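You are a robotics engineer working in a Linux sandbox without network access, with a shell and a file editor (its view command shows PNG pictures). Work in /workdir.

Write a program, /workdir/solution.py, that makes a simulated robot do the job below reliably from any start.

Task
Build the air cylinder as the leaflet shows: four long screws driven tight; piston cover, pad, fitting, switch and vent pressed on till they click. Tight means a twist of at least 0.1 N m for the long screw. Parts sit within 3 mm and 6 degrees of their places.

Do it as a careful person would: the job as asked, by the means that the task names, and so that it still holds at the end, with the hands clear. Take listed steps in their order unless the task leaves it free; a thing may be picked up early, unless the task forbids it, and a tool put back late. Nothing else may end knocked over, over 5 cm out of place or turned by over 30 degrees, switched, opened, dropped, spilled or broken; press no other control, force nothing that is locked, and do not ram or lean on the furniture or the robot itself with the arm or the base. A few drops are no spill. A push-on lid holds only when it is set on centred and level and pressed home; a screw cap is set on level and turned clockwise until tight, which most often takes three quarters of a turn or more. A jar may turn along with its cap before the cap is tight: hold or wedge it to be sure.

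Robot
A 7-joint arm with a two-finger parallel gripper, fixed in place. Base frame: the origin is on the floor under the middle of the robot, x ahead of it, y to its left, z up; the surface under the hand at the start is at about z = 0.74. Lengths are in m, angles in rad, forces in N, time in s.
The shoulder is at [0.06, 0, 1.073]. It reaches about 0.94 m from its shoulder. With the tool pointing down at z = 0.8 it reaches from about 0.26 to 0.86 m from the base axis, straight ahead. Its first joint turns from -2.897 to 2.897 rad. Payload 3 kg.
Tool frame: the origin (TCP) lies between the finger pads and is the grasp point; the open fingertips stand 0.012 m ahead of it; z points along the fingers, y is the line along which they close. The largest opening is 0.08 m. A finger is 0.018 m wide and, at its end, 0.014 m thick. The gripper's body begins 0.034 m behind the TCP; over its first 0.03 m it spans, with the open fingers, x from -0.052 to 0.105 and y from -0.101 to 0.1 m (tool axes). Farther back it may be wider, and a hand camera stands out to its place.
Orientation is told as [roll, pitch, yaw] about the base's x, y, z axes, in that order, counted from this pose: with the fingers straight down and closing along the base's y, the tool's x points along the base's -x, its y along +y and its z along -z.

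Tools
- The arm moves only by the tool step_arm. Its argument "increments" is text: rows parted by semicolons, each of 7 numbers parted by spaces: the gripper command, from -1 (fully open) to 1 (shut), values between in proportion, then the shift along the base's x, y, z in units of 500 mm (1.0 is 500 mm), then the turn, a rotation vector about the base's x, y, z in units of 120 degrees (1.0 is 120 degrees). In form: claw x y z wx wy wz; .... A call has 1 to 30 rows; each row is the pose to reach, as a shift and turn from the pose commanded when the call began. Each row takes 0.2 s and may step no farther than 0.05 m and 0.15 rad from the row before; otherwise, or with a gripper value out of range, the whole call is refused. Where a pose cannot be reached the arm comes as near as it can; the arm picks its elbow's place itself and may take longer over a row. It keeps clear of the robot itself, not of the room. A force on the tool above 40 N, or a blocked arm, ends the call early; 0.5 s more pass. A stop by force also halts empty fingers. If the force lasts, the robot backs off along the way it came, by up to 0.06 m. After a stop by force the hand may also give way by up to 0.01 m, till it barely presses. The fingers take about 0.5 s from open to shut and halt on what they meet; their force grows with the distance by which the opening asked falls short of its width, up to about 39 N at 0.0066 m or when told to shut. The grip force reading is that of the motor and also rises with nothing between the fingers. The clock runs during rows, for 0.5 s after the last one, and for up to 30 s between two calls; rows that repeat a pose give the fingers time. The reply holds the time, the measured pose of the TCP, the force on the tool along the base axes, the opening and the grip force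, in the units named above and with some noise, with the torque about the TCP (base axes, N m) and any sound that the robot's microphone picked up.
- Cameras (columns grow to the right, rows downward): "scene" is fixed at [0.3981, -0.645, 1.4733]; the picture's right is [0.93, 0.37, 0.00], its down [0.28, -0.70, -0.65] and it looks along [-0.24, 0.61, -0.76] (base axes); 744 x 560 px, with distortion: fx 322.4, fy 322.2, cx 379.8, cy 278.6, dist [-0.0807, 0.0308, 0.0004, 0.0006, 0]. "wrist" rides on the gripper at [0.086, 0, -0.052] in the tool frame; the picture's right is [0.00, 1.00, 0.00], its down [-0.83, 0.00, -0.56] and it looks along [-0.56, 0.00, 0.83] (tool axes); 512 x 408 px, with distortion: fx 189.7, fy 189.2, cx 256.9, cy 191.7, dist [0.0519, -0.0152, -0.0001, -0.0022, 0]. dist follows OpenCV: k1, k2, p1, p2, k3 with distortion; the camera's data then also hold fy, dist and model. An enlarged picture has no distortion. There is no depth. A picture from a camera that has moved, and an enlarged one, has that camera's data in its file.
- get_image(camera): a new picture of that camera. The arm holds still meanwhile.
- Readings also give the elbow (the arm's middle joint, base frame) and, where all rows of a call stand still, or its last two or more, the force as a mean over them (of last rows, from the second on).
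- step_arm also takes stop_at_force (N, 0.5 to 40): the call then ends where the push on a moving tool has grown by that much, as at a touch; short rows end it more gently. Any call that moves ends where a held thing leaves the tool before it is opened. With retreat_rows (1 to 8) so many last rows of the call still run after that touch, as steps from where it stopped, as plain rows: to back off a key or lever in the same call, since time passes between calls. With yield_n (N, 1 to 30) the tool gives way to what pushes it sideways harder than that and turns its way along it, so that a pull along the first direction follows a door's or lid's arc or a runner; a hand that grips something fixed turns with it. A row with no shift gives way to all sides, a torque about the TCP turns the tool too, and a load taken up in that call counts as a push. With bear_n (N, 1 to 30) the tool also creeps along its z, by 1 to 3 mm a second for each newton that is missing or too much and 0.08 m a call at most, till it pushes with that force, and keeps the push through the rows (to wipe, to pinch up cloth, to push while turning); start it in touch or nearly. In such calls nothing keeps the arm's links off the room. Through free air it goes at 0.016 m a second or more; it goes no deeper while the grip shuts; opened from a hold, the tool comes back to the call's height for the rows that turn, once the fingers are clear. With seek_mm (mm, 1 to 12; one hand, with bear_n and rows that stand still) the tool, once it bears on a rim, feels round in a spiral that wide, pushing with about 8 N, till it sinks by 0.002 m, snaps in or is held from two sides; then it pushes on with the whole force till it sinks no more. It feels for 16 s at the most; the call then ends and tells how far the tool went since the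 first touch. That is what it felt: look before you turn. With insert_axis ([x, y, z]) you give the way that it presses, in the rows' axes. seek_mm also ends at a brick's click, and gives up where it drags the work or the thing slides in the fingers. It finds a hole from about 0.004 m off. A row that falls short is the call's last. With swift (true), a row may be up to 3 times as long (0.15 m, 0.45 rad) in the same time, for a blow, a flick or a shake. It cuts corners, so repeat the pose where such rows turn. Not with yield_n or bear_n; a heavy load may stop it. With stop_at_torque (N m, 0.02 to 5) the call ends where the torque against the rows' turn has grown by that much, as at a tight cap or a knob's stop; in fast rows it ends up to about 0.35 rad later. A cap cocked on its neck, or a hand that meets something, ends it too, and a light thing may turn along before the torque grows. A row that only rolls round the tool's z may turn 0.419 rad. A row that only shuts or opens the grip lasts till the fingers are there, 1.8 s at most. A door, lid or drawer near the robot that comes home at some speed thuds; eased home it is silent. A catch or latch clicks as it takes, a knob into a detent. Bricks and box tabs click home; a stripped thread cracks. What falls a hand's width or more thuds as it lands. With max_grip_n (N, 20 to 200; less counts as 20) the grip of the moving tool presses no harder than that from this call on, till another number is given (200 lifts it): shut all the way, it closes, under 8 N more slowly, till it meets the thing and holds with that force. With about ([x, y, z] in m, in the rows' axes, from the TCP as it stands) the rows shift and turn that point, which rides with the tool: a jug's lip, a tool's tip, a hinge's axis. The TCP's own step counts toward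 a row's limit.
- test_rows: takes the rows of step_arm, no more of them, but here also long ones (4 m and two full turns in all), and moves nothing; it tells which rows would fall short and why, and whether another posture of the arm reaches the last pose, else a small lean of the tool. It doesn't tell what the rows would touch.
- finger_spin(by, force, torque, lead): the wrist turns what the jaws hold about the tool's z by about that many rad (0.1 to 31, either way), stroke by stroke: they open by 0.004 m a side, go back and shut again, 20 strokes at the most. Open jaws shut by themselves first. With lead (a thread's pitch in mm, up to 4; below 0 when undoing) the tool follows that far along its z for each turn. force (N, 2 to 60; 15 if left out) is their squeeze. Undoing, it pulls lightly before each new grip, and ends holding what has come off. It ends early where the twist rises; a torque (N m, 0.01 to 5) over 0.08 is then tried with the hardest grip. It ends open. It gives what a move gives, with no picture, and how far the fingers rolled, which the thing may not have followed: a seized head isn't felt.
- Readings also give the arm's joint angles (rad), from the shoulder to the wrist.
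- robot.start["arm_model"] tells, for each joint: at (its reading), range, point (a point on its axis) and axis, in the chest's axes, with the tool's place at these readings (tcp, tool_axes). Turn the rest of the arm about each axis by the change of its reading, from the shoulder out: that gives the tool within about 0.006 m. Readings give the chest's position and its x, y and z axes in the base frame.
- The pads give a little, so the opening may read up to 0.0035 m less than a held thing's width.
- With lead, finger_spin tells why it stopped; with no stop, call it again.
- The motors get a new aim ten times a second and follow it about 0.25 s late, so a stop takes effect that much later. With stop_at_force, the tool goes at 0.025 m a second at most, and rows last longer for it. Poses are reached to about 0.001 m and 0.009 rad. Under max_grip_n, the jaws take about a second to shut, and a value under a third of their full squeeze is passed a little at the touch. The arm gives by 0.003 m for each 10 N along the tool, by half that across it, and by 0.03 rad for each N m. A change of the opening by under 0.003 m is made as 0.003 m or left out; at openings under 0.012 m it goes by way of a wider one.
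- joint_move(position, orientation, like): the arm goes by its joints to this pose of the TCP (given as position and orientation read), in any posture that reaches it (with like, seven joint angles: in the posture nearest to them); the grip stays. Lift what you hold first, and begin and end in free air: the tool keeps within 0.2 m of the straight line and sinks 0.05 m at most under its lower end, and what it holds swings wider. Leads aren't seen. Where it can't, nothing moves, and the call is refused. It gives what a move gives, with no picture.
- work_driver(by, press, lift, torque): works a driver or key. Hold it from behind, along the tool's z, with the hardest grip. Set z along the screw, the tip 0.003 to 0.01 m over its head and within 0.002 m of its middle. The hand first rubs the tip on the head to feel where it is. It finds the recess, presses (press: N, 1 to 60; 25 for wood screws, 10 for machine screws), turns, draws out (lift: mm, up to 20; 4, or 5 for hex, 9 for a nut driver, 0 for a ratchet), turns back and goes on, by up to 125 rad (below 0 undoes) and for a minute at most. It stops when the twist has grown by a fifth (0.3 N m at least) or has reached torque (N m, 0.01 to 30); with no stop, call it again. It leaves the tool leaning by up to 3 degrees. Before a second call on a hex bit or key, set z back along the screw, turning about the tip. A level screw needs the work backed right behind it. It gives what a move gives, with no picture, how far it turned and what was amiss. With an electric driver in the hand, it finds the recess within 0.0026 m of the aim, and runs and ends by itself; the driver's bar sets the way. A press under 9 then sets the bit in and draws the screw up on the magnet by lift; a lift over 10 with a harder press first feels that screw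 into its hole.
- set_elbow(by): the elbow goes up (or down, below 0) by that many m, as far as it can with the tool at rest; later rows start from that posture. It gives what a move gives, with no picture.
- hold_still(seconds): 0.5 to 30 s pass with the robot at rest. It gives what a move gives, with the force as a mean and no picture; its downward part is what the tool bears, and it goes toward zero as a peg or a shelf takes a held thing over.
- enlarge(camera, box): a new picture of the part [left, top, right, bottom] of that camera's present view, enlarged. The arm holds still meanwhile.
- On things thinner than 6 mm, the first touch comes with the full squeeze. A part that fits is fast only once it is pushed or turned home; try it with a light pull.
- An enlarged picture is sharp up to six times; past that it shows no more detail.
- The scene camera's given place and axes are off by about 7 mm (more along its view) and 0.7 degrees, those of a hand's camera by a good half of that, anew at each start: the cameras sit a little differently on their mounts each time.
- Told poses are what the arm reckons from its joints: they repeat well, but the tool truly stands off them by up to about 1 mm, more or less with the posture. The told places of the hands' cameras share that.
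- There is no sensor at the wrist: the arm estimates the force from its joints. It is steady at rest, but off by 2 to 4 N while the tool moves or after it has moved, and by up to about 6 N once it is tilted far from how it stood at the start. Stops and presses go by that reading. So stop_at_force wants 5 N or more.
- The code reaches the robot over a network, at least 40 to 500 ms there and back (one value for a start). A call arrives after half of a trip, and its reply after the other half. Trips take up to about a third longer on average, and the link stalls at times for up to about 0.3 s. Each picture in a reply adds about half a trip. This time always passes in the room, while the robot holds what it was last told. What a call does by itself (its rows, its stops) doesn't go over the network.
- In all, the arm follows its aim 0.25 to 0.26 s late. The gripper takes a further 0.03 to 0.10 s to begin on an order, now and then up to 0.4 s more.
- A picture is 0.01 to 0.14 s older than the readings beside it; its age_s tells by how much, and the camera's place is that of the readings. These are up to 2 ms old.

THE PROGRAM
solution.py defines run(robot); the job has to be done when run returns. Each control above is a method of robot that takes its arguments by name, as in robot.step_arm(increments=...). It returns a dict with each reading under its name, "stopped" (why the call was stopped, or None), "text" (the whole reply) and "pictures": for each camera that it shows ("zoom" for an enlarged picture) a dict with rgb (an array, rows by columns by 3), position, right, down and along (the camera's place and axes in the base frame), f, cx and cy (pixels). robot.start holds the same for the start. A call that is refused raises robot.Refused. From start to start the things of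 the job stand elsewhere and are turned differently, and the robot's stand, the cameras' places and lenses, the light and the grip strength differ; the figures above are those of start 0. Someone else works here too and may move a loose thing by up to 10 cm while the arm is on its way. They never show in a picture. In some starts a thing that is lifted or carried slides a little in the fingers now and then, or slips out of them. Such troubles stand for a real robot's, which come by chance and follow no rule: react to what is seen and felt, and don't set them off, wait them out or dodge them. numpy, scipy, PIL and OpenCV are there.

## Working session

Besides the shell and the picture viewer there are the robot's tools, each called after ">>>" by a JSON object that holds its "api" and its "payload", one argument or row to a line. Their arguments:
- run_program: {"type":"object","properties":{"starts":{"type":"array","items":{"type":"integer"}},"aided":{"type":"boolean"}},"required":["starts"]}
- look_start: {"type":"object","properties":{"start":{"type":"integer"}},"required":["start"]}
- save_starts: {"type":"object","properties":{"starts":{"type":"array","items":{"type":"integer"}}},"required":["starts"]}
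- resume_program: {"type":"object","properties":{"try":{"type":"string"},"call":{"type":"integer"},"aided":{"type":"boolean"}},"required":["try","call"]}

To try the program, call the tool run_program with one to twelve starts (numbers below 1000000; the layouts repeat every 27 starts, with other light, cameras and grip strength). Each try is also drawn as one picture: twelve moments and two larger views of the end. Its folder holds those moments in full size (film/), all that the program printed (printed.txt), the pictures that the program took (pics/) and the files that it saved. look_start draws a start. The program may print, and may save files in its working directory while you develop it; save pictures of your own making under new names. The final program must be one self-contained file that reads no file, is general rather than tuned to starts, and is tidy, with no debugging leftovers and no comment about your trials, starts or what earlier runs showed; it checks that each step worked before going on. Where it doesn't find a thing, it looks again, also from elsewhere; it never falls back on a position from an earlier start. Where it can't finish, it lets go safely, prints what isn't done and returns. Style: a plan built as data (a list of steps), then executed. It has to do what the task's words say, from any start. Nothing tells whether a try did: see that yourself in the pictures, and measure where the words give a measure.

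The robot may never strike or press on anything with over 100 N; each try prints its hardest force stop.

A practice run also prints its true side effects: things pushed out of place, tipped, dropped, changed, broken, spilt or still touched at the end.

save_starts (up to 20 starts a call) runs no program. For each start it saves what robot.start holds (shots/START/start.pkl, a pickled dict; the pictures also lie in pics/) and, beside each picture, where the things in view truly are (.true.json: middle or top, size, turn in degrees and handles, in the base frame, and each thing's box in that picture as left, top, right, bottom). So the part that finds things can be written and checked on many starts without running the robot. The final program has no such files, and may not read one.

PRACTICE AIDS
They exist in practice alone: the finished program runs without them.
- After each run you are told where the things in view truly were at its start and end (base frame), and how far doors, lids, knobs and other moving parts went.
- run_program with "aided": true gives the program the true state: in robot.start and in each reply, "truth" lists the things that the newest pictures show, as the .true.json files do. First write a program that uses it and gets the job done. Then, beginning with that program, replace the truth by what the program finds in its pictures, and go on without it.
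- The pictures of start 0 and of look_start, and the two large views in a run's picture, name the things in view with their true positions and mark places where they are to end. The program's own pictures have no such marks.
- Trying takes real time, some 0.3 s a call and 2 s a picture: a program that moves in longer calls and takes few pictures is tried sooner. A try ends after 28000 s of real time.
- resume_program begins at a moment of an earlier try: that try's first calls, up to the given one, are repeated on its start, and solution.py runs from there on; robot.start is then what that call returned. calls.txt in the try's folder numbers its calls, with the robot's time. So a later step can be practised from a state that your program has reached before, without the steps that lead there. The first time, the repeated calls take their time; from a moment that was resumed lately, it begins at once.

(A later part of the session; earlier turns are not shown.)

```bash
cd /workdir && cat dev/src/40_sight* dev/src/45_finding*
```

```text
# ---------------------------------------------------------------- pictures

# Mean and spread of each paint, as colours_of gives them, less the colour of the bench.
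PAINTS = {
    "bench": ((0.0, 0.0, -0.1), (0.04, 0.04, 0.55)),
    "wood": ((0.38, -0.5, 0.0), (0.07, 0.11, 0.55)),
    "paper": ((0.19, -0.2, 0.25), (0.05, 0.06, 0.5)),
    "grey": ((0.13, -0.13, -0.05), (0.045, 0.045, 0.5)),
    "steel": ((0.16, -0.15, 0.05), (0.06, 0.06, 0.5)),
    "white": ((0.18, -0.19, 0.4), (0.05, 0.05, 0.3)),
    "black": ((0.11, -0.09, -1.05), (0.1, 0.1, 0.38)),
    "blue": ((-0.2, 0.32, -0.25), (0.14, 0.11, 0.4)),
    "brown": ((0.28, -0.18, -0.45), (0.08, 0.07, 0.3)),
    "yellow": ((0.3, -0.85, 0.15), (0.1, 0.25, 0.4)),
    "brass": ((0.31, -0.65, -0.05), (0.1, 0.26, 0.6)),
    "ochre": ((0.39, -0.56, -0.4), (0.1, 0.22, 0.3)),
    "green": ((-0.3, -0.45, -0.1), (0.14, 0.18, 0.4)),
    "red": ((0.85, -0.38, -0.5), (0.25, 0.14, 0.5)),
    "scarlet": ((1.13, -0.25, -0.7), (0.17, 0.08, 0.5)),
    "lemon": ((0.44, -1.4, 0.0), (0.1, 0.3, 0.5)),
    "orange": ((0.68, -0.62, -0.2), (0.18, 0.15, 0.4)),
}


def colours_of(rgb):
    """Redness, blueness and brightness, as logarithms."""
    r, g, b = cv2.split(np.log(cv2.GaussianBlur(rgb.astype(np.float32), (0, 0), 0.7) + 8))
    return np.dstack([r - g, b - g, g])


def bench_colour(rgb):
    colours = colours_of(rgb)
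    blue = colours[..., 1] - colours[..., 0]
    return np.median(colours[blue > np.percentile(blue, 85) - 0.12], 0)


class View:
    """An undistorted wrist picture, with the poses of the camera that took it and of the tool."""

    def __init__(self, picture, camera, tool, opening, bench):
        self.rgb = np.asarray(picture["rgb"])
        self.f, self.centre = picture["f"], np.array([picture["cx"], picture["cy"]]) - 0.5
        self.size = np.array(self.rgb.shape[1::-1])
        self.camera, self.tool, self.bench = camera, tool, bench
        self.hand = Thing(hand_kind(round(opening / MM)), tool)
        self.tones = np.log(self.rgb.astype(np.float32) + 16)
        self.ridge_maps, self.paint_maps = {}, {}

    def project(self, points):
        """Pixels of points in the camera's frame."""
        return self.centre + self.f * points[..., :2] / np.maximum(points[..., 2:], 1e-3)

    def pixels(self, points):
        return self.project(apply(inverse(self.camera), points))

    def within(self, pixels, margin=0):
        return ((pixels >= margin) & (pixels <= self.size - 1 - margin)).all(-1)

    def shows(self, points, screens=()):
        """Which points are in the picture and not behind the hand or the screening things."""
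        seen = self.within(self.pixels(points), 4)
        for thing in [self.hand, *screens]:
            seen[seen] = ~thing.hides(points[seen], self.camera[:3, 3])
        return seen

    @cached_property
    def clear(self):
        """1 where the hand leaves the picture free, else 0."""
        grid = np.stack(np.meshgrid(*(np.arange(0, n, 4) for n in self.size)), -1)
        rays = np.dstack([(grid - self.centre) / self.f, np.ones(grid.shape[:2])]).reshape(-1, 3)
        hidden = self.hand.hides(apply(self.camera, rays), self.camera[:3, 3]).reshape(grid.shape[:2])
        return cv2.resize(cv2.erode(1 - hidden.astype(np.float32), np.ones((3, 3))), tuple(self.size))

    def beside(self, things):
        """The same view, in which what the things account for counts as not seen."""
        view = copy(self)
        view.clear = self.clear.copy()
        for thing in things:
            points = apply(inverse(self.camera), thing.skin)
            for paint in np.unique(thing.kind.shape.paints):
                pixels = self.project(points[(thing.kind.shape.paints == paint) & (points[:, 2] > 0.02)])
                if self.within(pixels).any():
                    outline = cv2.fillConvexPoly(0 * self.clear, cv2.convexHull(pixels.round().astype(np.int32)), 1)
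                    matching = np.minimum(1, 2 * self.likeness(paint)) * cv2.dilate(outline, np.ones((3, 3)))
                    view.clear *= 1 - cv2.dilate(matching, np.ones((3, 3)))
        return view

    def likeness(self, paint):
        """How like a paint each pixel is, from 0 to 1."""
        if paint not in self.paint_maps:
            mean, spread = np.array(PAINTS[paint], np.float32)
            unlike = (((colours_of(self.rgb) - self.bench - mean) / spread) ** 2).sum(2)
            self.paint_maps[paint] = (1 / (1 + (unlike / 4) ** 2)).astype(np.float32)
        return self.paint_maps[paint]

    def ridges(self, blur):
        """Edge strength (0 to 1) as a vector at twice the angle of the edge's normal."""
        if blur not in self.ridge_maps:
            soft = cv2.GaussianBlur(self.tones, (0, 0), max(1.0, blur / 2))
            gx, gy = (cv2.Sobel(soft, cv2.CV_32F, 1 - k, k, scale=max(1.0, blur / 2) / 8) for k in (0, 1))
            xx, yy, xy = (gx * gx).mean(2), (gy * gy).mean(2), (gx * gy).mean(2)
            floor = max(0.02 ** 2, 6 * float(np.median(xx + yy)))
            ridge = np.dstack([xx - yy, 2 * xy]) / (xx + yy + floor)[..., None]
            self.ridge_maps[blur] = cv2.GaussianBlur(ridge, (0, 0), blur / 2)
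        return self.ridge_maps[blur]


def sample(image, pixels):
    """The image's values at an array of pixels, whose last axis is (column, row)."""
    return cv2.remap(image, pixels.astype(np.float32), None, cv2.INTER_LINEAR, borderMode=cv2.BORDER_REPLICATE)


@dataclass
class Sighting:
    """A shape in a view: place(x) is its pose for the unknowns x; screens are things that may hide it."""
    view: View
    shape: Shape
    place: object
    screens: list = field(default_factory=list)

    def edges(self, x, count):
        """Visible edge points: their pixels, normals and motion with the unknowns."""
        t, view = self.place(x), self.view
        eye = apply(inverse(t), view.camera[:3, 3])
        step = max(self.shape.radius / count, 2.5 * length(eye - self.shape.centre) / view.f)
        points, ways = self.shape.edges(eye, step)
        seen = view.shows(apply(t, points), self.screens)
        points, ways = points[seen], ways[seen]
        pixels = view.pixels(apply(t, points))
        along = unit(view.pixels(apply(t, points + ways * 1e-4)) - pixels)
        motion = np.stack([(view.pixels(apply(self.place(x + 1e-5 * d), points)) - pixels) / 1e-5
                           for d in np.eye(len(x))], -1)
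        return pixels, along[:, ::-1] * [1, -1], motion


def search_edges(sightings, x, spread, rng):
    """The unknowns near x at which most model edges lie on picture edges: a
    random search that narrows down, on ever sharper pictures."""
    edges = [s.edges(x, 10) for s in sightings]
    motion = np.concatenate([m for _, _, m in edges]) * spread
    if len(motion) < 10:
        return x
    reach = np.sqrt((motion ** 2).sum((1, 2)).mean())
    tries = rng.normal(size=(1500, len(x)))
    scatter = np.minimum(1, 1 / (np.sqrt((motion ** 2).sum(1).mean(0)) + 1e-9))
    for blur in [b for b in (12, 8, 5, 3, 2) if b <= max(reach / 3, 2)][-4:] + [2]:
        score = np.zeros(len(tries))
        for sighting, (pixels, normal, moves) in zip(sightings, edges):
            if len(pixels):
                ridge = sample(sighting.view.ridges(blur), pixels + np.tensordot(tries * spread, moves, (1, 2)))
                double = np.stack([normal[:, 0] ** 2 - normal[:, 1] ** 2, 2 * normal[:, 0] * normal[:, 1]], 1)
                score += ridge.reshape(len(tries), -1) @ double.ravel()
        score = score / len(motion) - 0.004 * (tries ** 2).sum(1)
        best = tries[np.argsort(-score)[:40]]
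        jitter = rng.normal(size=(600, len(x))) * np.minimum(0.6, scatter * blur * 0.6)
        tries = np.vstack([best, best[(rng.random(600) ** 2 * 40).astype(int)] + jitter])
    return x + best[0] * spread


def nearest_edges(view, pixels, normal, width):
    """For each point: how far along its normal the likeliest picture edge lies, and its weight."""
    steps = np.arange(-np.ceil(2.5 * width) - 2, np.ceil(2.5 * width) + 2.1, 0.5)
    across = pixels[:, None] + steps[:, None] * normal[:, None]
    along = normal[:, None, ::-1] * [1, -1]
    profile = sum(sample(view.tones, across + k * along) for k in (-1.5, -0.5, 0.5, 1.5)) / 4
    slope = np.sqrt(((profile[:, 3:] - profile[:, :-3]) ** 2).mean(2)) / 1.5
    slope = (slope[:, 1:] + slope[:, :-1]) / 2
    before, here, after = slope[:, :-2], slope[:, 1:-1], slope[:, 2:]
    offset = steps[3:-3] + 0.25 * (before - after) / np.minimum(before - 2 * here + after, -1e-9)
    strength = np.where((here > before) & (here >= after), here ** 2 / (here ** 2 + 0.025 ** 2), 0)
    pick = (np.arange(len(pixels)), (strength * np.exp(-0.5 * (offset / width) ** 2)).argmax(1))
    return np.where(strength[pick] > 0, offset[pick], 0), strength[pick]


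def fit_edges(sightings, spread, search=True):
    """Finds the unknowns (0 +- spread) that lay the shapes' edges on the pictures'.
    Returns them with the share of the model's edges that the pictures bear out."""
    spread = np.asarray(spread, float)
    x = np.zeros(len(spread))
    if search:
        x = search_edges(sightings, x, spread, np.random.default_rng(0))
    support = 0.0
    for width in (2.5, 2.0, 1.5, 1.2, 1.0):
        rows, offsets, weights = [], [], []
        for sighting in sightings:
            pixels, normal, motion = sighting.edges(x, 25)
            if len(pixels):
                offset, weight = nearest_edges(sighting.view, pixels, normal, width)
                rows.append((motion * normal[..., None]).sum(1) * spread)
                offsets.append(offset)
                weights.append(weight)
        if not rows:
            return x, 0.0
        rows, offsets, weights = np.vstack(rows), np.concatenate(offsets), np.concatenate(weights)
        step = np.zeros(len(x))
        for _ in range(4):
            trust = weights / (1 + ((offsets - rows @ step) / width) ** 2) ** 2
            gain = rows.T * trust * 0.1
            step = np.linalg.solve(gain @ rows + np.eye(len(x)), gain @ offsets - x / spread)
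        x = x + step * spread
        support = float(trust.sum() / (len(trust) + 8))
    return x, support


def measure(thing, views, spread, screens=(), frame=None):
    """The thing where the views show it, and the share of its edges that they bear out. The spread is
    that of its shift along and turn about a frame's axes, or else the base's axes at its centre."""
    frame = pose(thing.centre) if frame is None else frame
    fits = []
    for spin in spins_of(thing.kind.phases):
        def place(x, within=inverse(frame) @ thing.pose @ spin):
            return frame @ pose(x[:3], turn(x[3:])) @ within

        x, support = fit_edges([Sighting(view, thing.kind.shape, place, in_line(screens, thing, view))
                                for view in views], spread)
        fits.append((Thing(thing.kind, place(x)), support))
    return max(fits, key=lambda fit: fit[1])


def in_line(things, target, view):
    """Those of the things that may stand between a view's camera and the target."""
    way = unit(target.centre - view.camera[:3, 3])
    return [thing for thing in things if length(np.cross(thing.centre - target.centre, way))
            < thing.kind.shape.radius + target.kind.shape.radius + 10 * MM]



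# ---------------------------------------------------------------- finding things by their paints

@lru_cache
def probes(kind):
    """Points on a kind's skin, by paint, and points just off it, where its paints should not show."""
    shape, rng = kind.shape, np.random.default_rng(0)
    gap, count = 6 * MM + 0.015 * shape.radius, int(120 + 2e4 * shape.radius ** 2)
    on = {str(paint): rng.permutation(shape.skin[shape.paints == paint])[:count] for paint in np.unique(shape.paints)}
    corners = np.vstack([shape.edges(shape.centre + way, 2 * MM)[0] for way in [*np.eye(3), *-np.eye(3)]])
    around = corners[rng.integers(len(corners), size=4000)] + gap * unit(rng.normal(size=(4000, 3)))
    return on, around[shape.distance(around) > 0.7 * gap][:count + 150]


def paint_score(on, around, weights=None):
    """High only where each paint shows on the thing and none of them around it."""
    return np.sqrt(np.exp(np.average(np.log(np.array(on) + 0.03), 0, weights)) * np.maximum(1 - around, 0))


class PaintTest:
    """Tells how well the colours in some views bear out poses near that of a thing."""

    def __init__(self, thing, views, screens):
        on, around = probes(thing.kind)
        self.groups = [([paint], []) for paint in on] + [(list(on), [])]
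        for view in views:
            eye, near = view.camera[:3, 3], in_line(screens, thing, view)
            for (_, group), points in zip(self.groups, [*on.values(), around]):
                far = apply(thing.pose, points)
                if points is around:
                    far = eye + (far - eye) * (eye[2] - BENCH_Z) / np.maximum(eye[2] - far[:, 2:], 0.02)
                seen = ~thing.hides(far, eye) & view.shows(far, near)
                if seen.any():
                    group.append((view, points[seen]))

    def scores(self, poses):
        means = []
        for paints, group in self.groups:
            total, count = np.zeros(len(poses)), 8
            for view, points in group:
                seen = inverse(view.camera) @ np.array(poses)
                pixels = view.project(points @ seen[:, :3, :3].transpose(0, 2, 1) + seen[:, None, :3, 3])
                weight = sample(view.clear, pixels)
                total += (weight * np.max([sample(view.likeness(paint), pixels) for paint in paints], 0)).sum(1)
                count = count + 0.7 * weight.sum(1) + 0.3 * len(points)
            means.append(total / count)
        weights = [min(20, 0.1 + sum(len(points) for _, points in group)) for _, group in self.groups[:-1]]
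        return paint_score(means[:-1], means[-1], weights)


def slide_to_fit(thing, views, screens):
    """The thing slid and turned on the bench till its paints fit best."""
    rng, radius = np.random.default_rng(0), thing.kind.shape.radius
    scale = 2 * MM + 0.12 * radius
    while scale > 0.7 * MM:
        moves = rng.normal(size=(120, 6)) * scale * np.array([1, 1, 0, 0, 0, 1 / radius])
        poses = [thing.pose] + [nudged(thing.pose, move, thing.centre) for move in moves]
        thing = Thing(thing.kind, poses[PaintTest(thing, views, screens).scores(poses).argmax()])
        scale *= 0.65
    return thing


class Sweep:
    """The paints in some views, laid on level grids about a pose on the bench."""
    CELL, LEVEL = 2.5 * MM, 6 * MM

    def __init__(self, views, middle, reach, known=()):
        self.views, self.known, self.layers = [view.beside(known) for view in views], known, {}
        self.count = np.ceil(2 * np.array(reach) / self.CELL).astype(int)
        self.corner = middle @ pose([-reach[0], -reach[1], 0])

    def layer(self, paint, level):
        """The mean likeness to a paint over the views; for paint None, how many views there are."""
        if (paint, level) not in self.layers:
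            total = 0
            for view in self.views:
                t = inverse(view.camera) @ shifted(self.corner, UP * level * self.LEVEL)
                lens = np.array([[view.f, 0, view.centre[0]], [0, view.f, view.centre[1]], [0, 0, 1]])
                image = view.clear * (view.likeness(paint) if paint else 1)
                total = total + cv2.warpPerspective(image, lens @ (t[:3, [0, 1, 3]] * [self.CELL, self.CELL, 1]),
                                                    tuple(self.count), flags=cv2.INTER_LINEAR | cv2.WARP_INVERSE_MAP)
            self.layers[paint, level] = (total + 0.01) / (self.layer(None, level) + 0.1) if paint else total
        return self.layers[paint, level]

    @cached_property
    def bench(self):
        """1 on the grid within the bench's outline and a little beyond, else 0."""
        blue = cv2.morphologyEx((self.layer("bench", 0) > 0.4).astype(np.uint8), cv2.MORPH_OPEN, np.ones((5, 5)))
        outlines = cv2.findContours(blue, cv2.RETR_EXTERNAL, cv2.CHAIN_APPROX_SIMPLE)[0]
        large = [outline for outline in outlines if cv2.contourArea(outline) > 0.002 / self.CELL ** 2]
        within = cv2.fillConvexPoly(0 * blue, cv2.convexHull(np.vstack(large)), 1) if large else 0 * blue
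        return cv2.dilate(within, np.ones((7, 7)))

    def on_bench(self, point):
        column, row = np.clip(apply(inverse(self.corner), point)[:2] / self.CELL, 0, self.count - 1).astype(int)
        return self.bench[row, column] > 0

    def mean_over(self, paints, points, stride):
        """For each place on the grid: the paints' mean likeness at points that are counted from it."""
        nx, ny = self.count
        total = np.zeros((ny, nx), np.float32)[::stride, ::stride].copy()
        for x, y, level in np.round(points / [self.CELL, self.CELL, self.LEVEL]).astype(int):
            for paint in paints:
                part = self.layer(paint, level)[max(y, y % stride)::stride, max(x, x % stride)::stride]
                room = total[max(0, -(y // stride)):, max(0, -(x // stride)):]
                rows, columns = np.minimum(part.shape, room.shape)
                room[:rows, :columns] += part[:rows, :columns]
        return total / max(len(points), 1)

    def guesses(self, kind):
        """The places where a thing of a kind may be, by its paints alone; the likeliest first."""
        on, around = probes(kind)
        peaks = []
        for rest in kind.rests:
            rest = shifted(rest, -flat(apply(rest, kind.shape.centre)))
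            ground = apply(rest, around)
            ground = ground[(ground[:, 2] > 0) & ~Thing(kind, rest).hides(ground - UP, UP * 9)]
            groups = [([paint], apply(rest, points[:60 // len(on)])) for paint, points in on.items()]
            groups.append((list(on), ground[:30]))
            extent = np.linalg.norm(apply(rest, kind.shape.skin)[:, :2], axis=1).max()
            stride = max(1, round(extent / 12 / self.CELL))
            margin = 1 + 2 * int(max(0, extent - 0.1) / self.CELL)
            within = cv2.erode(self.bench, np.ones((margin, margin)))[::stride, ::stride]
            folds = kind.folds if rest[2, 2] > 0.9 else 1
            for yaw in np.arange(0, 2 * np.pi / folds, np.clip(8 * MM / extent, 0.1, 0.3)) if folds else [0]:
                spin = pose(rot=turn(UP * yaw))
                means = [self.mean_over(paints, apply(spin, points), stride) for paints, points in groups]
                score = paint_score(means[:-1], means[-1]) * within
                tops = (score >= cv2.dilate(score, np.ones((7, 7)))) & (score > 0.35)
                peaks += [(score[row, column], np.array([column, row, 0]) * stride * self.CELL, spin @ rest)
                          for row, column in np.argwhere(tops)]
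        peaks.sort(key=lambda peak: -peak[0])
        return (Thing(kind, self.corner @ shifted(rest, place)) for _, place, rest in peaks[:1500])

    def spots(self, kinds, count):
        """Where on the bench the paints of the kinds show most, apart from the known things."""
        paints = {paint for kind in kinds for paint in probes(kind)[0]}
        showing = np.max([self.layer(paint, 1) for paint in paints], 0) * cv2.erode(self.bench, np.ones((15, 15)))
        showing = cv2.GaussianBlur(showing, (0, 0), 2.5)
        for _ in range(count):
            _, most, _, cell = cv2.minMaxLoc(showing)
            if most > 0.2:
                yield apply(self.corner, np.r_[cell, 0] * self.CELL)
            cv2.circle(showing, cell, int(0.07 / self.CELL), 0, -1)


def alike(a, b):
    """Whether two poses of a thing lie so near that fitting leads from one to the other."""
    axis = 0 if a.kind.folds else 2
    agree = a.pose[:3, axis] @ b.pose[:3, axis]
    return (length(a.centre - b.centre) < 6 * MM + 0.5 * a.kind.shape.radius
            and (abs(agree) if a.kind.folds == 2 else agree) > 0.8)


def clash(a, b):
    """Whether two things would take up the same room."""
    if length(a.centre - b.centre) > a.kind.shape.radius + b.kind.shape.radius:
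        return False
    a, b = sorted([a, b], key=lambda thing: thing.kind.shape.radius)
    return (b.distance(a.skin[::3]) < 0).mean() > 0.3


def resting_spread(kind, shift):
    return [shift, shift, kind.rise, kind.lean, kind.lean, min(0.15, 1.5 * shift / kind.shape.radius)]


def verified(thing, views, spread, screens):
    """A thing measured in some views, as (score, thing): how well edges and paints bear it out."""
    thing, support = measure(thing, views, spread, screens)
    return support * PaintTest(thing, views, screens).scores([thing.pose])[0], thing


def findings(kind, sweep, count=3):
    """The likeliest places of things of a kind beside the known ones, each as (score, thing)."""
    guesses, known = [], sweep.known
    for guess in sweep.guesses(kind):
        if not any(alike(guess, other) for other in guesses) and not any(clash(guess, other) for other in known):
            guesses.append(guess)
            if len(guesses) == 3 * count:
                break
    slid = []
    for guess in guesses:
        views = [view for view in sweep.views if view.shows(guess.skin[::7]).mean() > 0.15]
        guess = slide_to_fit(guess, views, known)
        if views and sweep.on_bench(guess.centre):
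            slid.append((PaintTest(guess, views, known).scores([guess.pose])[0], guess, views))
    found = []
    for _, guess, views in sorted(slid, key=lambda entry: -entry[0])[:count]:
        found.append(verified(guess, views, resting_spread(kind, 2.5 * MM), known))
    return sorted(found, key=lambda finding: -finding[0])


def identify(kinds, views, middle, reach, known, least):
    """The things of the listed kinds that the views show beside the known ones, within a reach
    of a pose. Where two kinds fit the same spot, the better fit takes it."""
    wanted, found = list(kinds), []
    for _ in range(2):
        sweep = Sweep(views, middle, reach, known + found)
        options = [finding for kind in dict.fromkeys(wanted) for finding in findings(kind, sweep, 2 + wanted.count(kind))]
        for score, thing in sorted(options, key=lambda option: -option[0]):
            if score > least and thing.kind in wanted and not any(clash(thing, other) for other in known + found):
                wanted.remove(thing.kind)
                found.append(thing)
                NOTE("  found", thing.kind.name, score=score, at=thing.centre / MM)
    return found


def contents(rack, views):
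    """The things that belong to a piece of furniture, the way round that fits the views."""
    ways = [[Thing(kind, rack.pose @ spin @ place) for kind, place in FURNITURE[rack.kind]]
            for spin in rack.kind.likenesses()]
    return max(ways, key=lambda things: sum(PaintTest(thing, views, [rack]).scores([thing.pose])[0] for thing in things))
```

```bash
cd /workdir && cat dev/src/50_arm* dev/src/60_room* dev/src/70_survey*
```

```text
# ---------------------------------------------------------------- the arm

class Chain:
    """The arm's kinematics."""

    def __init__(self, start):
        model = start["arm_model"]
        chest = pose(start["chest position"], np.array(start["chest axes"]).T)
        self.at = np.array(model["at"])
        self.low, self.high = np.array(model["range"]).T + [[0.04], [-0.04]]
        self.low[3] = 0.5
        self.points = apply(chest, model["point"])
        self.axes = unit(np.array(model["axis"]) @ chest[:3, :3].T)
        self.tool = chest @ pose(model["tcp"], Rotation.from_matrix(np.array(model["tool_axes"]).T).as_matrix())
        self.shoulder = self.points[0]

    def forward(self, q):
        """The tool's pose, and each joint's point and axis."""
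        rot, shift = np.eye(3), np.zeros(3)
        points, axes = np.empty((7, 3)), np.empty((7, 3))
        for k in range(7):
            points[k], axes[k] = rot @ self.points[k] + shift, rot @ self.axes[k]
            rot = rot @ turn(self.axes[k] * (q[k] - self.at[k]))
            shift = points[k] - rot @ self.points[k]
        return pose(shift, rot) @ self.tool, points, axes

    def balls(self, q):
        """Balls that hold the wrist and the forearm: their centres and radii."""
        _, points, axes = self.forward(q)
        wrist, fore, side, motor = points[4], axes[4], axes[5], points[6] - 0.107 * axes[6]
        balls = [(motor, 0.052), (motor - 0.04 * axes[6], 0.052), ((motor + wrist) / 2, 0.055), (wrist, 0.062),
                 (wrist + 0.07 * side, 0.062), (wrist + 0.08 * side - 0.08 * fore, 0.05),
                 (wrist + 0.06 * side - 0.16 * fore, 0.05), (wrist - 0.25 * fore, 0.075), (points[3], 0.1)]
        return np.array([centre for centre, _ in balls]), np.array([radius for _, radius in balls])

    def strain(self, q):
        """How awkward a posture is: joints near their ends, the elbow or wrist swung out."""
        share = (2 * q - self.low - self.high) / (self.high - self.low)
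        return (share ** 8).sum(-1) + 0.15 * q[..., 2] ** 2 + 0.03 * q[..., 4] ** 2

    def solve(self, goal, q, relax=False):
        """The posture near q with the tool at goal, or None. With relax it eases the strain, too."""
        q = np.array(q, float)
        for k in range(50):
            tool, points, axes = self.forward(q)
            error = np.r_[goal[:3, 3] - tool[:3, 3], 0.3 * rotvec_of(goal[:3, :3] @ tool[:3, :3].T)]
            easing = relax and k < 25
            if length(error) < 2e-4 and not easing:
                return q
            jacobian = np.hstack([np.cross(axes, tool[:3, 3] - points), 0.3 * axes]).T
            pull = -0.3 * (self.strain(q + 1e-4 * np.eye(7)) - self.strain(q)) / 1e-4 if easing else np.zeros(7)
            for _ in range(2):
                step = pull + jacobian.T @ np.linalg.solve(jacobian @ jacobian.T + 1e-4 * np.eye(6),
                                                           error - jacobian @ pull)
                stuck = ((q <= self.low) & (step < 0)) | ((q >= self.high) & (step > 0))
                if not stuck.any():
                    break
                jacobian[:, stuck], pull[stuck] = 0, 0
            q = np.clip(q + step / max(1, np.abs(step).max() / 0.4), self.low, self.high)
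        return None

    def may_reach(self, goal):
        return length(goal[:3, 3] - 0.21 * goal[:3, 2] - self.shoulder) < 0.81

    def postures(self, goal):
        """Postures with the tool at goal, the easiest first."""
        if not self.may_reach(goal):
            return []
        found = []
        for roll in (0.0,) if goal[2, 2] < -0.9 else (0.0, -1.4, 1.4):
            seed = np.array([heading(goal[:3, 3] - 0.2 * goal[:3, 2] - self.shoulder), 0.3, 0, 1.9, roll, 1.0, 0])
            tool = self.forward(seed)[0]
            across = tool[:3, :3].T @ turn_between(goal[:3, 2], tool[:3, 2]) @ goal[:3, 0]
            middle = (self.low[6] + self.high[6]) / 2
            seed[6] = np.clip(middle + wrap(heading(across) - middle), self.low[6], self.high[6])
            q = self.solve(goal, seed, relax=True)
            if q is not None and all(length(q - other) > 0.3 for other in found):
                found.append(q)
        return sorted(found, key=self.strain)


class Arm:
    """Moves the tool and keeps the latest readings."""

    def __init__(self, robot):
        self.robot = robot
        self.chain = Chain(robot.start)
        self.claw = -1.0
        self.offset = np.zeros(3)
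        self.sounds = ""            # what the microphone has picked up since this was last emptied
        self.read(robot.start)

    def read(self, reply):
        rot = Rotation.from_euler("xyz", reply["orientation"]).as_matrix() @ TOOL_DOWN
        self.tool = pose(reply["position"] - self.offset, rot)
        self.joints = np.array(reply["joint angles"])
        self.opening = reply["gripper_width"]
        self.force = np.array(reply["ft_force"])
        self.stopped = reply.get("stopped")
        self.sounds += f" {reply.get('heard', '')}"

    def rows(self, steps, **options):
        """One call of step_arm; the steps are shifts and turns from the pose at its start."""
        scaled = np.array(steps) / np.repeat([0.5, 120 * DEG], 3)
        text = "; ".join(" ".join(f"{value:.6f}" for value in [self.claw, *row]) for row in scaled)
        self.read(self.robot.step_arm(increments=text, **options))

    def move(self, *goals, speed=0.23, **options):
        """Goes straight from goal to goal, at one speed or one for each. Returns whether it got there."""
        path = [self.tool]
        for goal, pace in zip(goals, np.broadcast_to(speed, len(goals))):
            start = path[-1]
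            count = max(length(goal[:3, 3] - start[:3, 3]) / (0.2 * pace),
                        length(rotvec_of(goal[:3, :3] @ start[:3, :3].T)) / 0.13)
            path += [blend(start, goal, share) for share in np.linspace(0, 1, int(count + 1.98))[1:]]
        for first in range(1, len(path), 30):
            self.rows([np.r_[t[:3, 3] - self.tool[:3, 3], rotvec_of(t[:3, :3] @ self.tool[:3, :3].T)]
                       for t in path[first:first + 30]], **options)
            if self.stopped:
                return False
        return True

    def swing(self, goal, joints):
        """Goes to a pose by the joints or, if the robot refuses that, by rows along the same way."""
        angles = Rotation.from_matrix(goal[:3, :3] @ TOOL_DOWN).as_euler("xyz")
        try:
            self.read(self.robot.joint_move(position=goal[:3, 3].tolist(), orientation=angles.tolist(),
                                            like=joints.tolist()))
        except self.robot.Refused:
            self.move(*[self.chain.forward(q)[0] for q in np.linspace(self.joints, joints, 6)[1:]])
        return not self.stopped

    def aim_fingers(self, opening):
        """Sets the opening that the fingers take with the next move."""
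        self.claw = 1 - 2 * min(opening, WIDE_OPEN) / WIDE_OPEN

    def fingers(self, opening):
        self.aim_fingers(opening)
        self.rows([np.zeros(6)])

    def bear_down(self, force, **options):
        """Creeps straight down till the tool pushes with a force, and keeps that up for a while."""
        self.rows([np.zeros(6)] * 8, bear_n=force, insert_axis=[0, 0, -1], **options)


def told_pose(picture):
    axes = np.stack([picture["right"], picture["down"], picture["along"]], 1)
    return pose(picture["position"], Rotation.from_matrix(axes).as_matrix())


class Camera:
    """The wrist camera."""
    PITCH = 34.16 * DEG
    AXES = turn(-EY * PITCH) @ turn(UP * np.pi / 2)

    def __init__(self, arm):
        self.arm = arm
        self.lens = arm.robot.start["pictures"]["wrist"]
        self.told_mount = pose(apply(inverse(arm.tool), self.lens["position"]), self.AXES)
        self.error = pose()         # where the camera truly is, seen from where it is told to be
        self.bench = None
        self.pairs = []             # readings of the tool, each with the camera's told pose

    @property
    def mount(self):
        return self.told_mount @ self.error

    def box(self, points):
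        """The part of the picture that holds the points."""
        lens = self.lens
        size = np.array(lens["rgb"].shape[1::-1])
        seen = apply(inverse(self.arm.tool @ self.mount), points)
        rays = np.clip(seen[:, :2] / np.maximum(seen[:, 2:], 1e-3), -1.3, 1.3)
        matrix = np.array([[lens["f"], 0, lens["cx"]], [0, lens.get("fy", lens["f"]), lens["cy"]], [0, 0, 1]])
        pixels = cv2.projectPoints(np.c_[rays, np.ones(len(rays))], np.zeros(3), np.zeros(3), matrix,
                                   np.array(lens.get("dist", np.zeros(5)), float))[0][:, 0]
        low, high = np.clip([pixels.min(0), pixels.max(0)], 0, size)
        half = size / 2 * np.clip(((high - low) / size).max(), 1 / 6, 1)
        middle = np.clip((low + high) / 2, half, size - half)
        return [int(round(value)) for value in [*(middle - half), *(middle + half)]]

    def look(self, points, margin=10 * MM):
        """An enlarged view of the points and a margin about them."""
        points = np.vstack([np.atleast_2d(points) + margin * way for way in [*np.eye(3), *-np.eye(3)]])
        picture = self.arm.robot.enlarge(camera="wrist", box=self.box(points))["pictures"]["zoom"]
        told = told_pose(picture)
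        self.pairs.append((self.arm.tool, told))
        if self.bench is None:
            self.bench = bench_colour(picture["rgb"])
        return View(picture, told @ self.error, told @ inverse(self.told_mount), self.arm.opening, self.bench)

    def facing(self, place, target, yaw):
        """The tool's pose at which the camera stands at a place and sees the target clear of the fingers."""
        rot = turn_between(-UP, target - place) @ tool_axes(yaw, self.PITCH - 14 * DEG)
        return pose(place - rot @ self.mount[:3, 3], rot)

    def calibrate(self, sightings):
        """Finds how the camera truly sits from several (view, fixture as measured in it). Returns the fixture."""
        points = FIXTURE.shape.skin[::40]
        first = sightings[0][1]

        def misfit(x):
            error, fixture = nudged(pose(), x[:6]), nudged(first.pose, x[6:])
            gaps = [view.project(apply(inverse(view.camera @ error) @ fixture, points))
                    - view.pixels(apply(seen.pose, points)) for view, seen in sightings]
            level = np.r_[(fixture[2, 3] - BENCH_Z) / MM, fixture[:2, 2] / 0.002]
            return np.r_[np.ravel(gaps) * 2 / len(points) ** 0.5, x[:3] / (6 * MM), x[3:6] / 0.008, level]

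        x = least_squares(misfit, np.zeros(12), x_scale=MM).x
        self.error = nudged(pose(), x[:6])
        self.match_readings()
        return Thing(FIXTURE, nudged(first.pose, x[6:]))

    def match_readings(self):
        """Tells the camera's place on the tool from the level offset that the tool's readings have."""
        rows = np.vstack([np.c_[told[:3, :3] @ self.AXES.T, -np.eye(3)[:, :2]] for _, told in self.pairs])
        x = np.linalg.lstsq(rows, np.ravel([told[:3, 3] - tool[:3, 3] for tool, told in self.pairs]), rcond=None)[0]
        self.told_mount, self.arm.offset = pose(x[:3], self.AXES), np.r_[x[3:], 0]
        self.arm.tool = shifted(self.arm.tool, -self.arm.offset)

# ---------------------------------------------------------------- keeping clear

@lru_cache
def hand_boxes(opening_mm):
    """The hand's boxes in the tool's frame: centres, half sizes, and which of them are fingers."""
    fingers = fingers_shape(opening_mm).solids
    boxes = [*fingers, *PALM.solids, *WRIST.solids]
    return (np.array([box.centre for box in boxes]), np.array([box.half for box in boxes]),
            np.arange(len(boxes)) < len(fingers))


def hand_lowest(tool, opening):
    """The height of the lowest corner of each of the hand's boxes."""
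    centres, halves, _ = hand_boxes(round(opening / MM))
    return apply(tool, centres)[:, 2] - halves @ np.abs(tool[2, :3])


def lift_needed(tool, opening, points, margin):
    """How far above a pose the hand has to stop, as it comes straight down, to keep a margin from the
    points (its body keeps 2 mm more) and to clear the bench. Zero if it gets there."""
    centres, halves, is_finger = hand_boxes(round(opening / MM))
    lift = max(0.0, (BENCH_Z + np.where(is_finger, 1, 5) * MM - hand_lowest(tool, opening)).max() - 1e-6)
    halves = halves + margin + 2 * MM * ~is_finger[:, None]
    middles, spans = apply(tool, centres), halves @ np.abs(tool[:3, :3].T)
    x, y, z = points[points[:, 2] > (middles - spans)[:, 2].min()].T
    box, point = np.nonzero((z > (middles - spans)[:, 2:]) & (np.abs(x - middles[:, :1]) < spans[:, :1])
                            & (np.abs(y - middles[:, 1:2]) < spans[:, 1:2]))
    local = (np.stack([x[point], y[point], z[point]], 1) - middles[box]) @ tool[:3, :3]
    enter, leave = box_crossing(local, -tool[2, :3], halves[box])
    return leave[leave > enter].max(initial=lift)


def tops(points, cell=3 * MM):
    """Of the points that stand one above the other, the highest."""
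    points = points[np.argsort(-points[:, 2])]
    return points[np.unique(np.round(points[:, :2] / cell) @ [1, 10000], return_index=True)[1]]


def obstacles(things, *without):
    return tops(np.vstack([np.empty((0, 3))] + [thing.skin for thing in things if thing not in without]))


def arm_room(chain, joints, points):
    """How far the wrist and the forearm stay from the bench and the points."""
    centres, radii = chain.balls(joints)
    room = (centres[:, 2] - radii).min() - BENCH_Z
    gaps = points[points[:, 2] > BENCH_Z + room - 0.05, None] - centres
    gaps[..., 2] = np.minimum(gaps[..., 2], 0)
    return (np.linalg.norm(gaps, axis=-1) - radii).min(initial=room)


def around(points, place, radius):
    return points[np.linalg.norm(points[:, :2] - place[:2], axis=1) < radius]


class Pilot:
    """Takes the hand, and what it holds, from place to place above the things on the bench."""
    CRUISE = 0.2

    def __init__(self, arm, things):
        self.arm, self.chain, self.things = arm, arm.chain, things
        self.load = None            # the held thing, with its pose in the tool's frame

    def load_skin(self, tool):
        return apply(tool, self.load.skin[::5]) if self.load else np.empty((0, 3))

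    def raised(self, tool, height):
        lowest = min(hand_lowest(tool, self.arm.opening).min(), self.load_skin(tool)[:, 2].min(initial=9))
        return shifted(tool, UP * max(0.0, BENCH_Z + height - lowest))

    def swing_is_clear(self, start, end, points):
        for joints in np.linspace(start, end, int(np.abs(end - start).max() / 0.04) + 2):
            tool = self.chain.forward(joints)[0]
            load = self.load_skin(tool)
            lowest = min(hand_lowest(tool, WIDE_OPEN).min(), load[:, 2].min(initial=9))
            near = around(points, tool[:3, 3], 0.3)
            if (lowest < BENCH_Z + self.CRUISE - 0.03 or arm_room(self.chain, joints, points) < 0.02
                    or lift_needed(tool, self.arm.opening, near, 0.015) > 0
                    or (len(load) and len(near) and cKDTree(load).query(near)[0].min() < 0.02)):
                return False
        return True

    def legs(self, start, end):
        """The swing between two postures, cut into legs that keep near a straight line."""
        path = np.array([self.chain.forward(joints)[0][:3, 3] for joints in np.linspace(start, end, 9)])
        if (np.linalg.norm(path - np.linspace(path[0], path[-1], 9), axis=1).max() < 0.15
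                and path[:, 2].min() > min(path[0, 2], path[-1, 2]) - 0.035):
            return [end]
        return self.legs(start, (start + end) / 2) + self.legs((start + end) / 2, end)

    def route(self, goal, joints, points):
        """The lowest clear way to a pose: where to rise to, and the postures to swing through."""
        points = points[points[:, 2] > BENCH_Z + self.CRUISE - 0.06]
        start, end = self.arm.joints, joints
        for height in np.arange(self.CRUISE, 0.5, 0.025):
            higher = self.chain.solve(self.raised(self.arm.tool, height), start)
            start = start if higher is None else higher
            higher = self.chain.solve(self.raised(goal, height), end)
            end = end if higher is None else higher
            if self.swing_is_clear(start, end, points):
                return self.chain.forward(start)[0], self.legs(start, end)
        raise Trouble("there is no clear way for the arm")

    def require(self, arrived):
        if not arrived:
            raise Trouble(f"the arm was stopped on its way ({self.arm.stopped})")

    def travel(self, goal, joints):
        """Up, across and straight down to a pose; slowly where the hand passes close by something."""
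        arm, points = self.arm, obstacles(self.things)
        apart = inverse(goal) @ at_height(arm.tool, goal[2, 3])
        if length(apart[:3, 3]) > 12 * MM or length(rotvec_of(apart[:3, :3])) > 8 * DEG:
            top, legs = self.route(goal, joints, points)
            self.require(top[2, 3] < arm.tool[2, 3] + 3 * MM or arm.move(top))
            for leg in legs:
                self.require(arm.swing(self.chain.forward(leg)[0], leg))
            if arm.tool[2, 3] < goal[2, 3] + 3 * MM:
                return
        level = max(arm.tool[2, 3], goal[2, 3])
        tight = goal[2, 3] + lift_needed(goal, arm.opening, around(points, goal[:3, 3], 0.2), 10 * MM)
        self.require(arm.move(at_height(arm.tool, level), at_height(goal, level), at_height(goal, min(tight, level)),
                              goal, speed=[0.1, 0.1, 0.23, 0.05]))
# ---------------------------------------------------------------- surveying the bench

class Surveyor:
    """Keeps the list of things on the bench in step with what the camera shows."""

    def __init__(self, pilot, camera):
        self.pilot, self.camera, self.things = pilot, camera, pilot.things
        self.fixture = None
        self.built = []             # the fixture and what has been put on it

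    def loose(self):
        return [thing for thing in self.things if thing.kind.grips and thing not in self.built]

    def others(self, thing):
        return [other for other in self.things if other is not thing]

    def look_from(self, place, points, yaw):
        """A view of the points from a place, or from as near to it as the arm gets."""
        chain, target = self.pilot.chain, np.mean(points, 0)
        home = flat(chain.shoulder) + 0.48 * unit(flat(place - chain.shoulder)) + UP * place[2]
        for share in np.linspace(0, 1, 6):
            tool = self.camera.facing(place + share * (home - place), target, yaw)
            postures = chain.postures(tool)
            if postures and chain.strain(postures[0]) < 1.5:
                self.pilot.travel(tool, postures[0])
                return self.camera.look(points)
        raise Trouble("the camera cannot get there")

    def find_fixture(self):
        """Looks down from above, and goes on toward the side where more of the bench shows."""
        shoulder = self.pilot.chain.shoulder
        yaw = heading(self.pilot.arm.tool[:3, 3] - shoulder)
        for stride in (0.6, 0.5, 0.4, 0.35, 0.3, 0.25):
            middle = pose(flat(shoulder) + UP * BENCH_Z, turn(UP * yaw)) @ pose([0.55, 0, 0])
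            corners = apply(middle, [[x, y, 0] for x in (-0.24, 0.24) for y in (-0.36, 0.36)])
            view = self.look_from(apply(middle, [-0.02, 0, 0.52]), corners, yaw)
            sweep = Sweep([view], middle, (0.42, 0.5))
            for score, thing in findings(FIXTURE, sweep)[:1]:
                if score > 0.3 and view.shows(thing.skin).mean() > 0.6:
                    return thing
            right, left = np.array_split(sweep.layer("bench", 0), 2)
            yaw += stride if left.sum() > right.sum() else -stride
        raise Trouble("the fixture is not to be seen")

    def overviews(self, height=0.5, depth=0.0):
        """Views of the whole bench, from a row of places above it."""
        frame = self.fixture.pose
        views, row = [], np.linspace(-0.48, 0.48, 6)
        for k, x in enumerate(row if apply(inverse(frame), self.pilot.arm.tool[:3, 3])[0] < 0 else row[::-1]):
            corners = apply(frame, [[0.85 * x + dx, y, 0] for dx in (-0.3, 0.3) for y in (-0.22, 0.36)])
            place = apply(frame, [x, depth + (0.06 if k % 2 else -0.08), height])
            views.append(self.look_from(place, corners, heading(frame[:3, 1])))
        return views

    def calibrate(self):
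        """Finds the fixture and, from several sides of it, how the camera sits. Returns overviews."""
        self.fixture = self.find_fixture()
        centre, corners = self.fixture.centre, self.fixture.skin[::20]
        out = unit(flat(centre - self.pilot.chain.shoulder))
        close = [self.look_from(centre + UP * 0.31 - out * back, corners, heading(out) + yaw)
                 for back, yaw in [(0.0, 100 * DEG), (0.16, 10 * DEG), (0.02, -80 * DEG)]]
        wide = self.overviews()
        sightings = []
        for view in close + wide:
            if view.shows(self.fixture.skin).mean() > 0.9:
                seen, support = measure(self.fixture, [view], [8 * MM, 8 * MM, 5 * MM, 0.01, 0.01, 0.02])
                sightings += [(view, seen)] if support > 0.4 else []
        if len(sightings) < 3:
            raise Trouble("the fixture is not seen well enough to calibrate the camera")
        self.fixture = self.camera.calibrate(sightings)
        for view in wide:
            view.camera = view.camera @ self.camera.error
        return wide

    def closer_views(self, spot, reach, height):
        """Two views of the bench about a spot, from its left and its right."""
        out = unit(flat(spot - self.pilot.chain.shoulder))
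        frame = pose(flat(spot) + UP * BENCH_Z, turn(UP * heading(out)))
        corners = apply(frame, [[x, y, 0] for x in (-reach, reach) for y in (-reach, reach)])
        return [self.look_from(apply(frame, [0, side * 0.25 * height, height]), corners, heading(out))
                for side in (-1, 1)]

    def pick_out(self, kinds, views, middle, reach):
        """Adds the things of the listed kinds that the views show, with a closer look where
        they leave doubt. Returns the kinds that are still missing."""
        missing = list(kinds)

        def add(found):
            for thing in found:
                missing.remove(thing.kind)
                self.things.append(thing)
                self.things.extend(contents(thing, views) if thing.kind in FURNITURE else [])

        add(identify(missing, views, middle, reach, self.things, 0.32))
        for spot in Sweep(views, middle, reach, self.things).spots(missing, 3 + len(missing)) if missing else []:
            add(identify(missing, self.closer_views(spot, 0.13, 0.34), pose(spot), (0.17, 0.17), self.things, 0.22))
            if not missing:
                break
        return missing

    def search_bench(self, kinds, views=None):
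        """Searches the whole bench, from new places each time. Returns the kinds that are still missing."""
        for height, depth in [(0.5, 0.0), (0.44, 0.14), (0.44, -0.08)]:
            if kinds:
                views = views or self.overviews(height, depth)
                kinds = self.pick_out(kinds, views, self.fixture.pose @ pose([0, 0.05, 0]), (0.72, 0.36))
                views = None
        return kinds

    def search_near(self, kinds, spot):
        """Searches about a spot, and then everywhere. Returns the kinds that are still missing."""
        spot = flat(spot) + UP * BENCH_Z
        return self.search_bench(self.pick_out(kinds, self.closer_views(spot, 0.2, 0.42), pose(spot), (0.25, 0.25)))

    def survey(self):
        views = None if self.built else self.calibrate()
        self.things[:], self.built = [self.fixture], [self.fixture]
        missing = self.search_bench(list(FURNITURE), views)
        if missing:
            raise Trouble(f"the {missing[0].name} is not to be seen")
        self.search_bench(LOOSE, views)

    def confirm(self, things, views, spread):
        """Measures things anew in some views, and searches for those that aren't there any more."""
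        gone = []
        for thing in things:
            score, seen = verified(thing, views, spread, self.others(thing))
            NOTE("  confirm", thing.kind.name, score=score, shift=(seen.centre - thing.centre) / MM, view=views[-1] if len(views) > 1 or score < 0.15 else None, things=[seen])
            if score > 0.13:
                thing.pose = seen.pose
            else:
                gone.append(thing)
        for thing in gone:
            self.things.remove(thing)
        if gone:
            self.search_near([thing.kind for thing in gone], gone[0].centre)
        for thing in gone:
            for found in self.loose():
                if found.kind is thing.kind and length(found.centre - thing.centre) < 5 * MM:
                    thing.pose, self.things[self.things.index(found)] = found.pose, thing

    def review(self, view):
        """Brings the loose things that a view shows well up to date."""
        shown = [thing for thing in self.loose() if view.shows(
            thing.skin[thing.skin[:, 2] > thing.centre[2]], in_line(self.others(thing), thing, view)).mean() > 0.7]
        self.confirm(shown, [view], [2 * MM, 2 * MM, 0.3 * MM, 0.01, 0.01, 0.03])

    def at_hand(self, kind):
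        """The loose things of a kind; they are searched for if none is known."""
        if not any(thing.kind is kind for thing in self.loose()) and self.search_bench([kind]):
            raise Trouble(f"the {kind.name} is not to be seen")
        return [thing for thing in self.loose() if thing.kind is kind]
```

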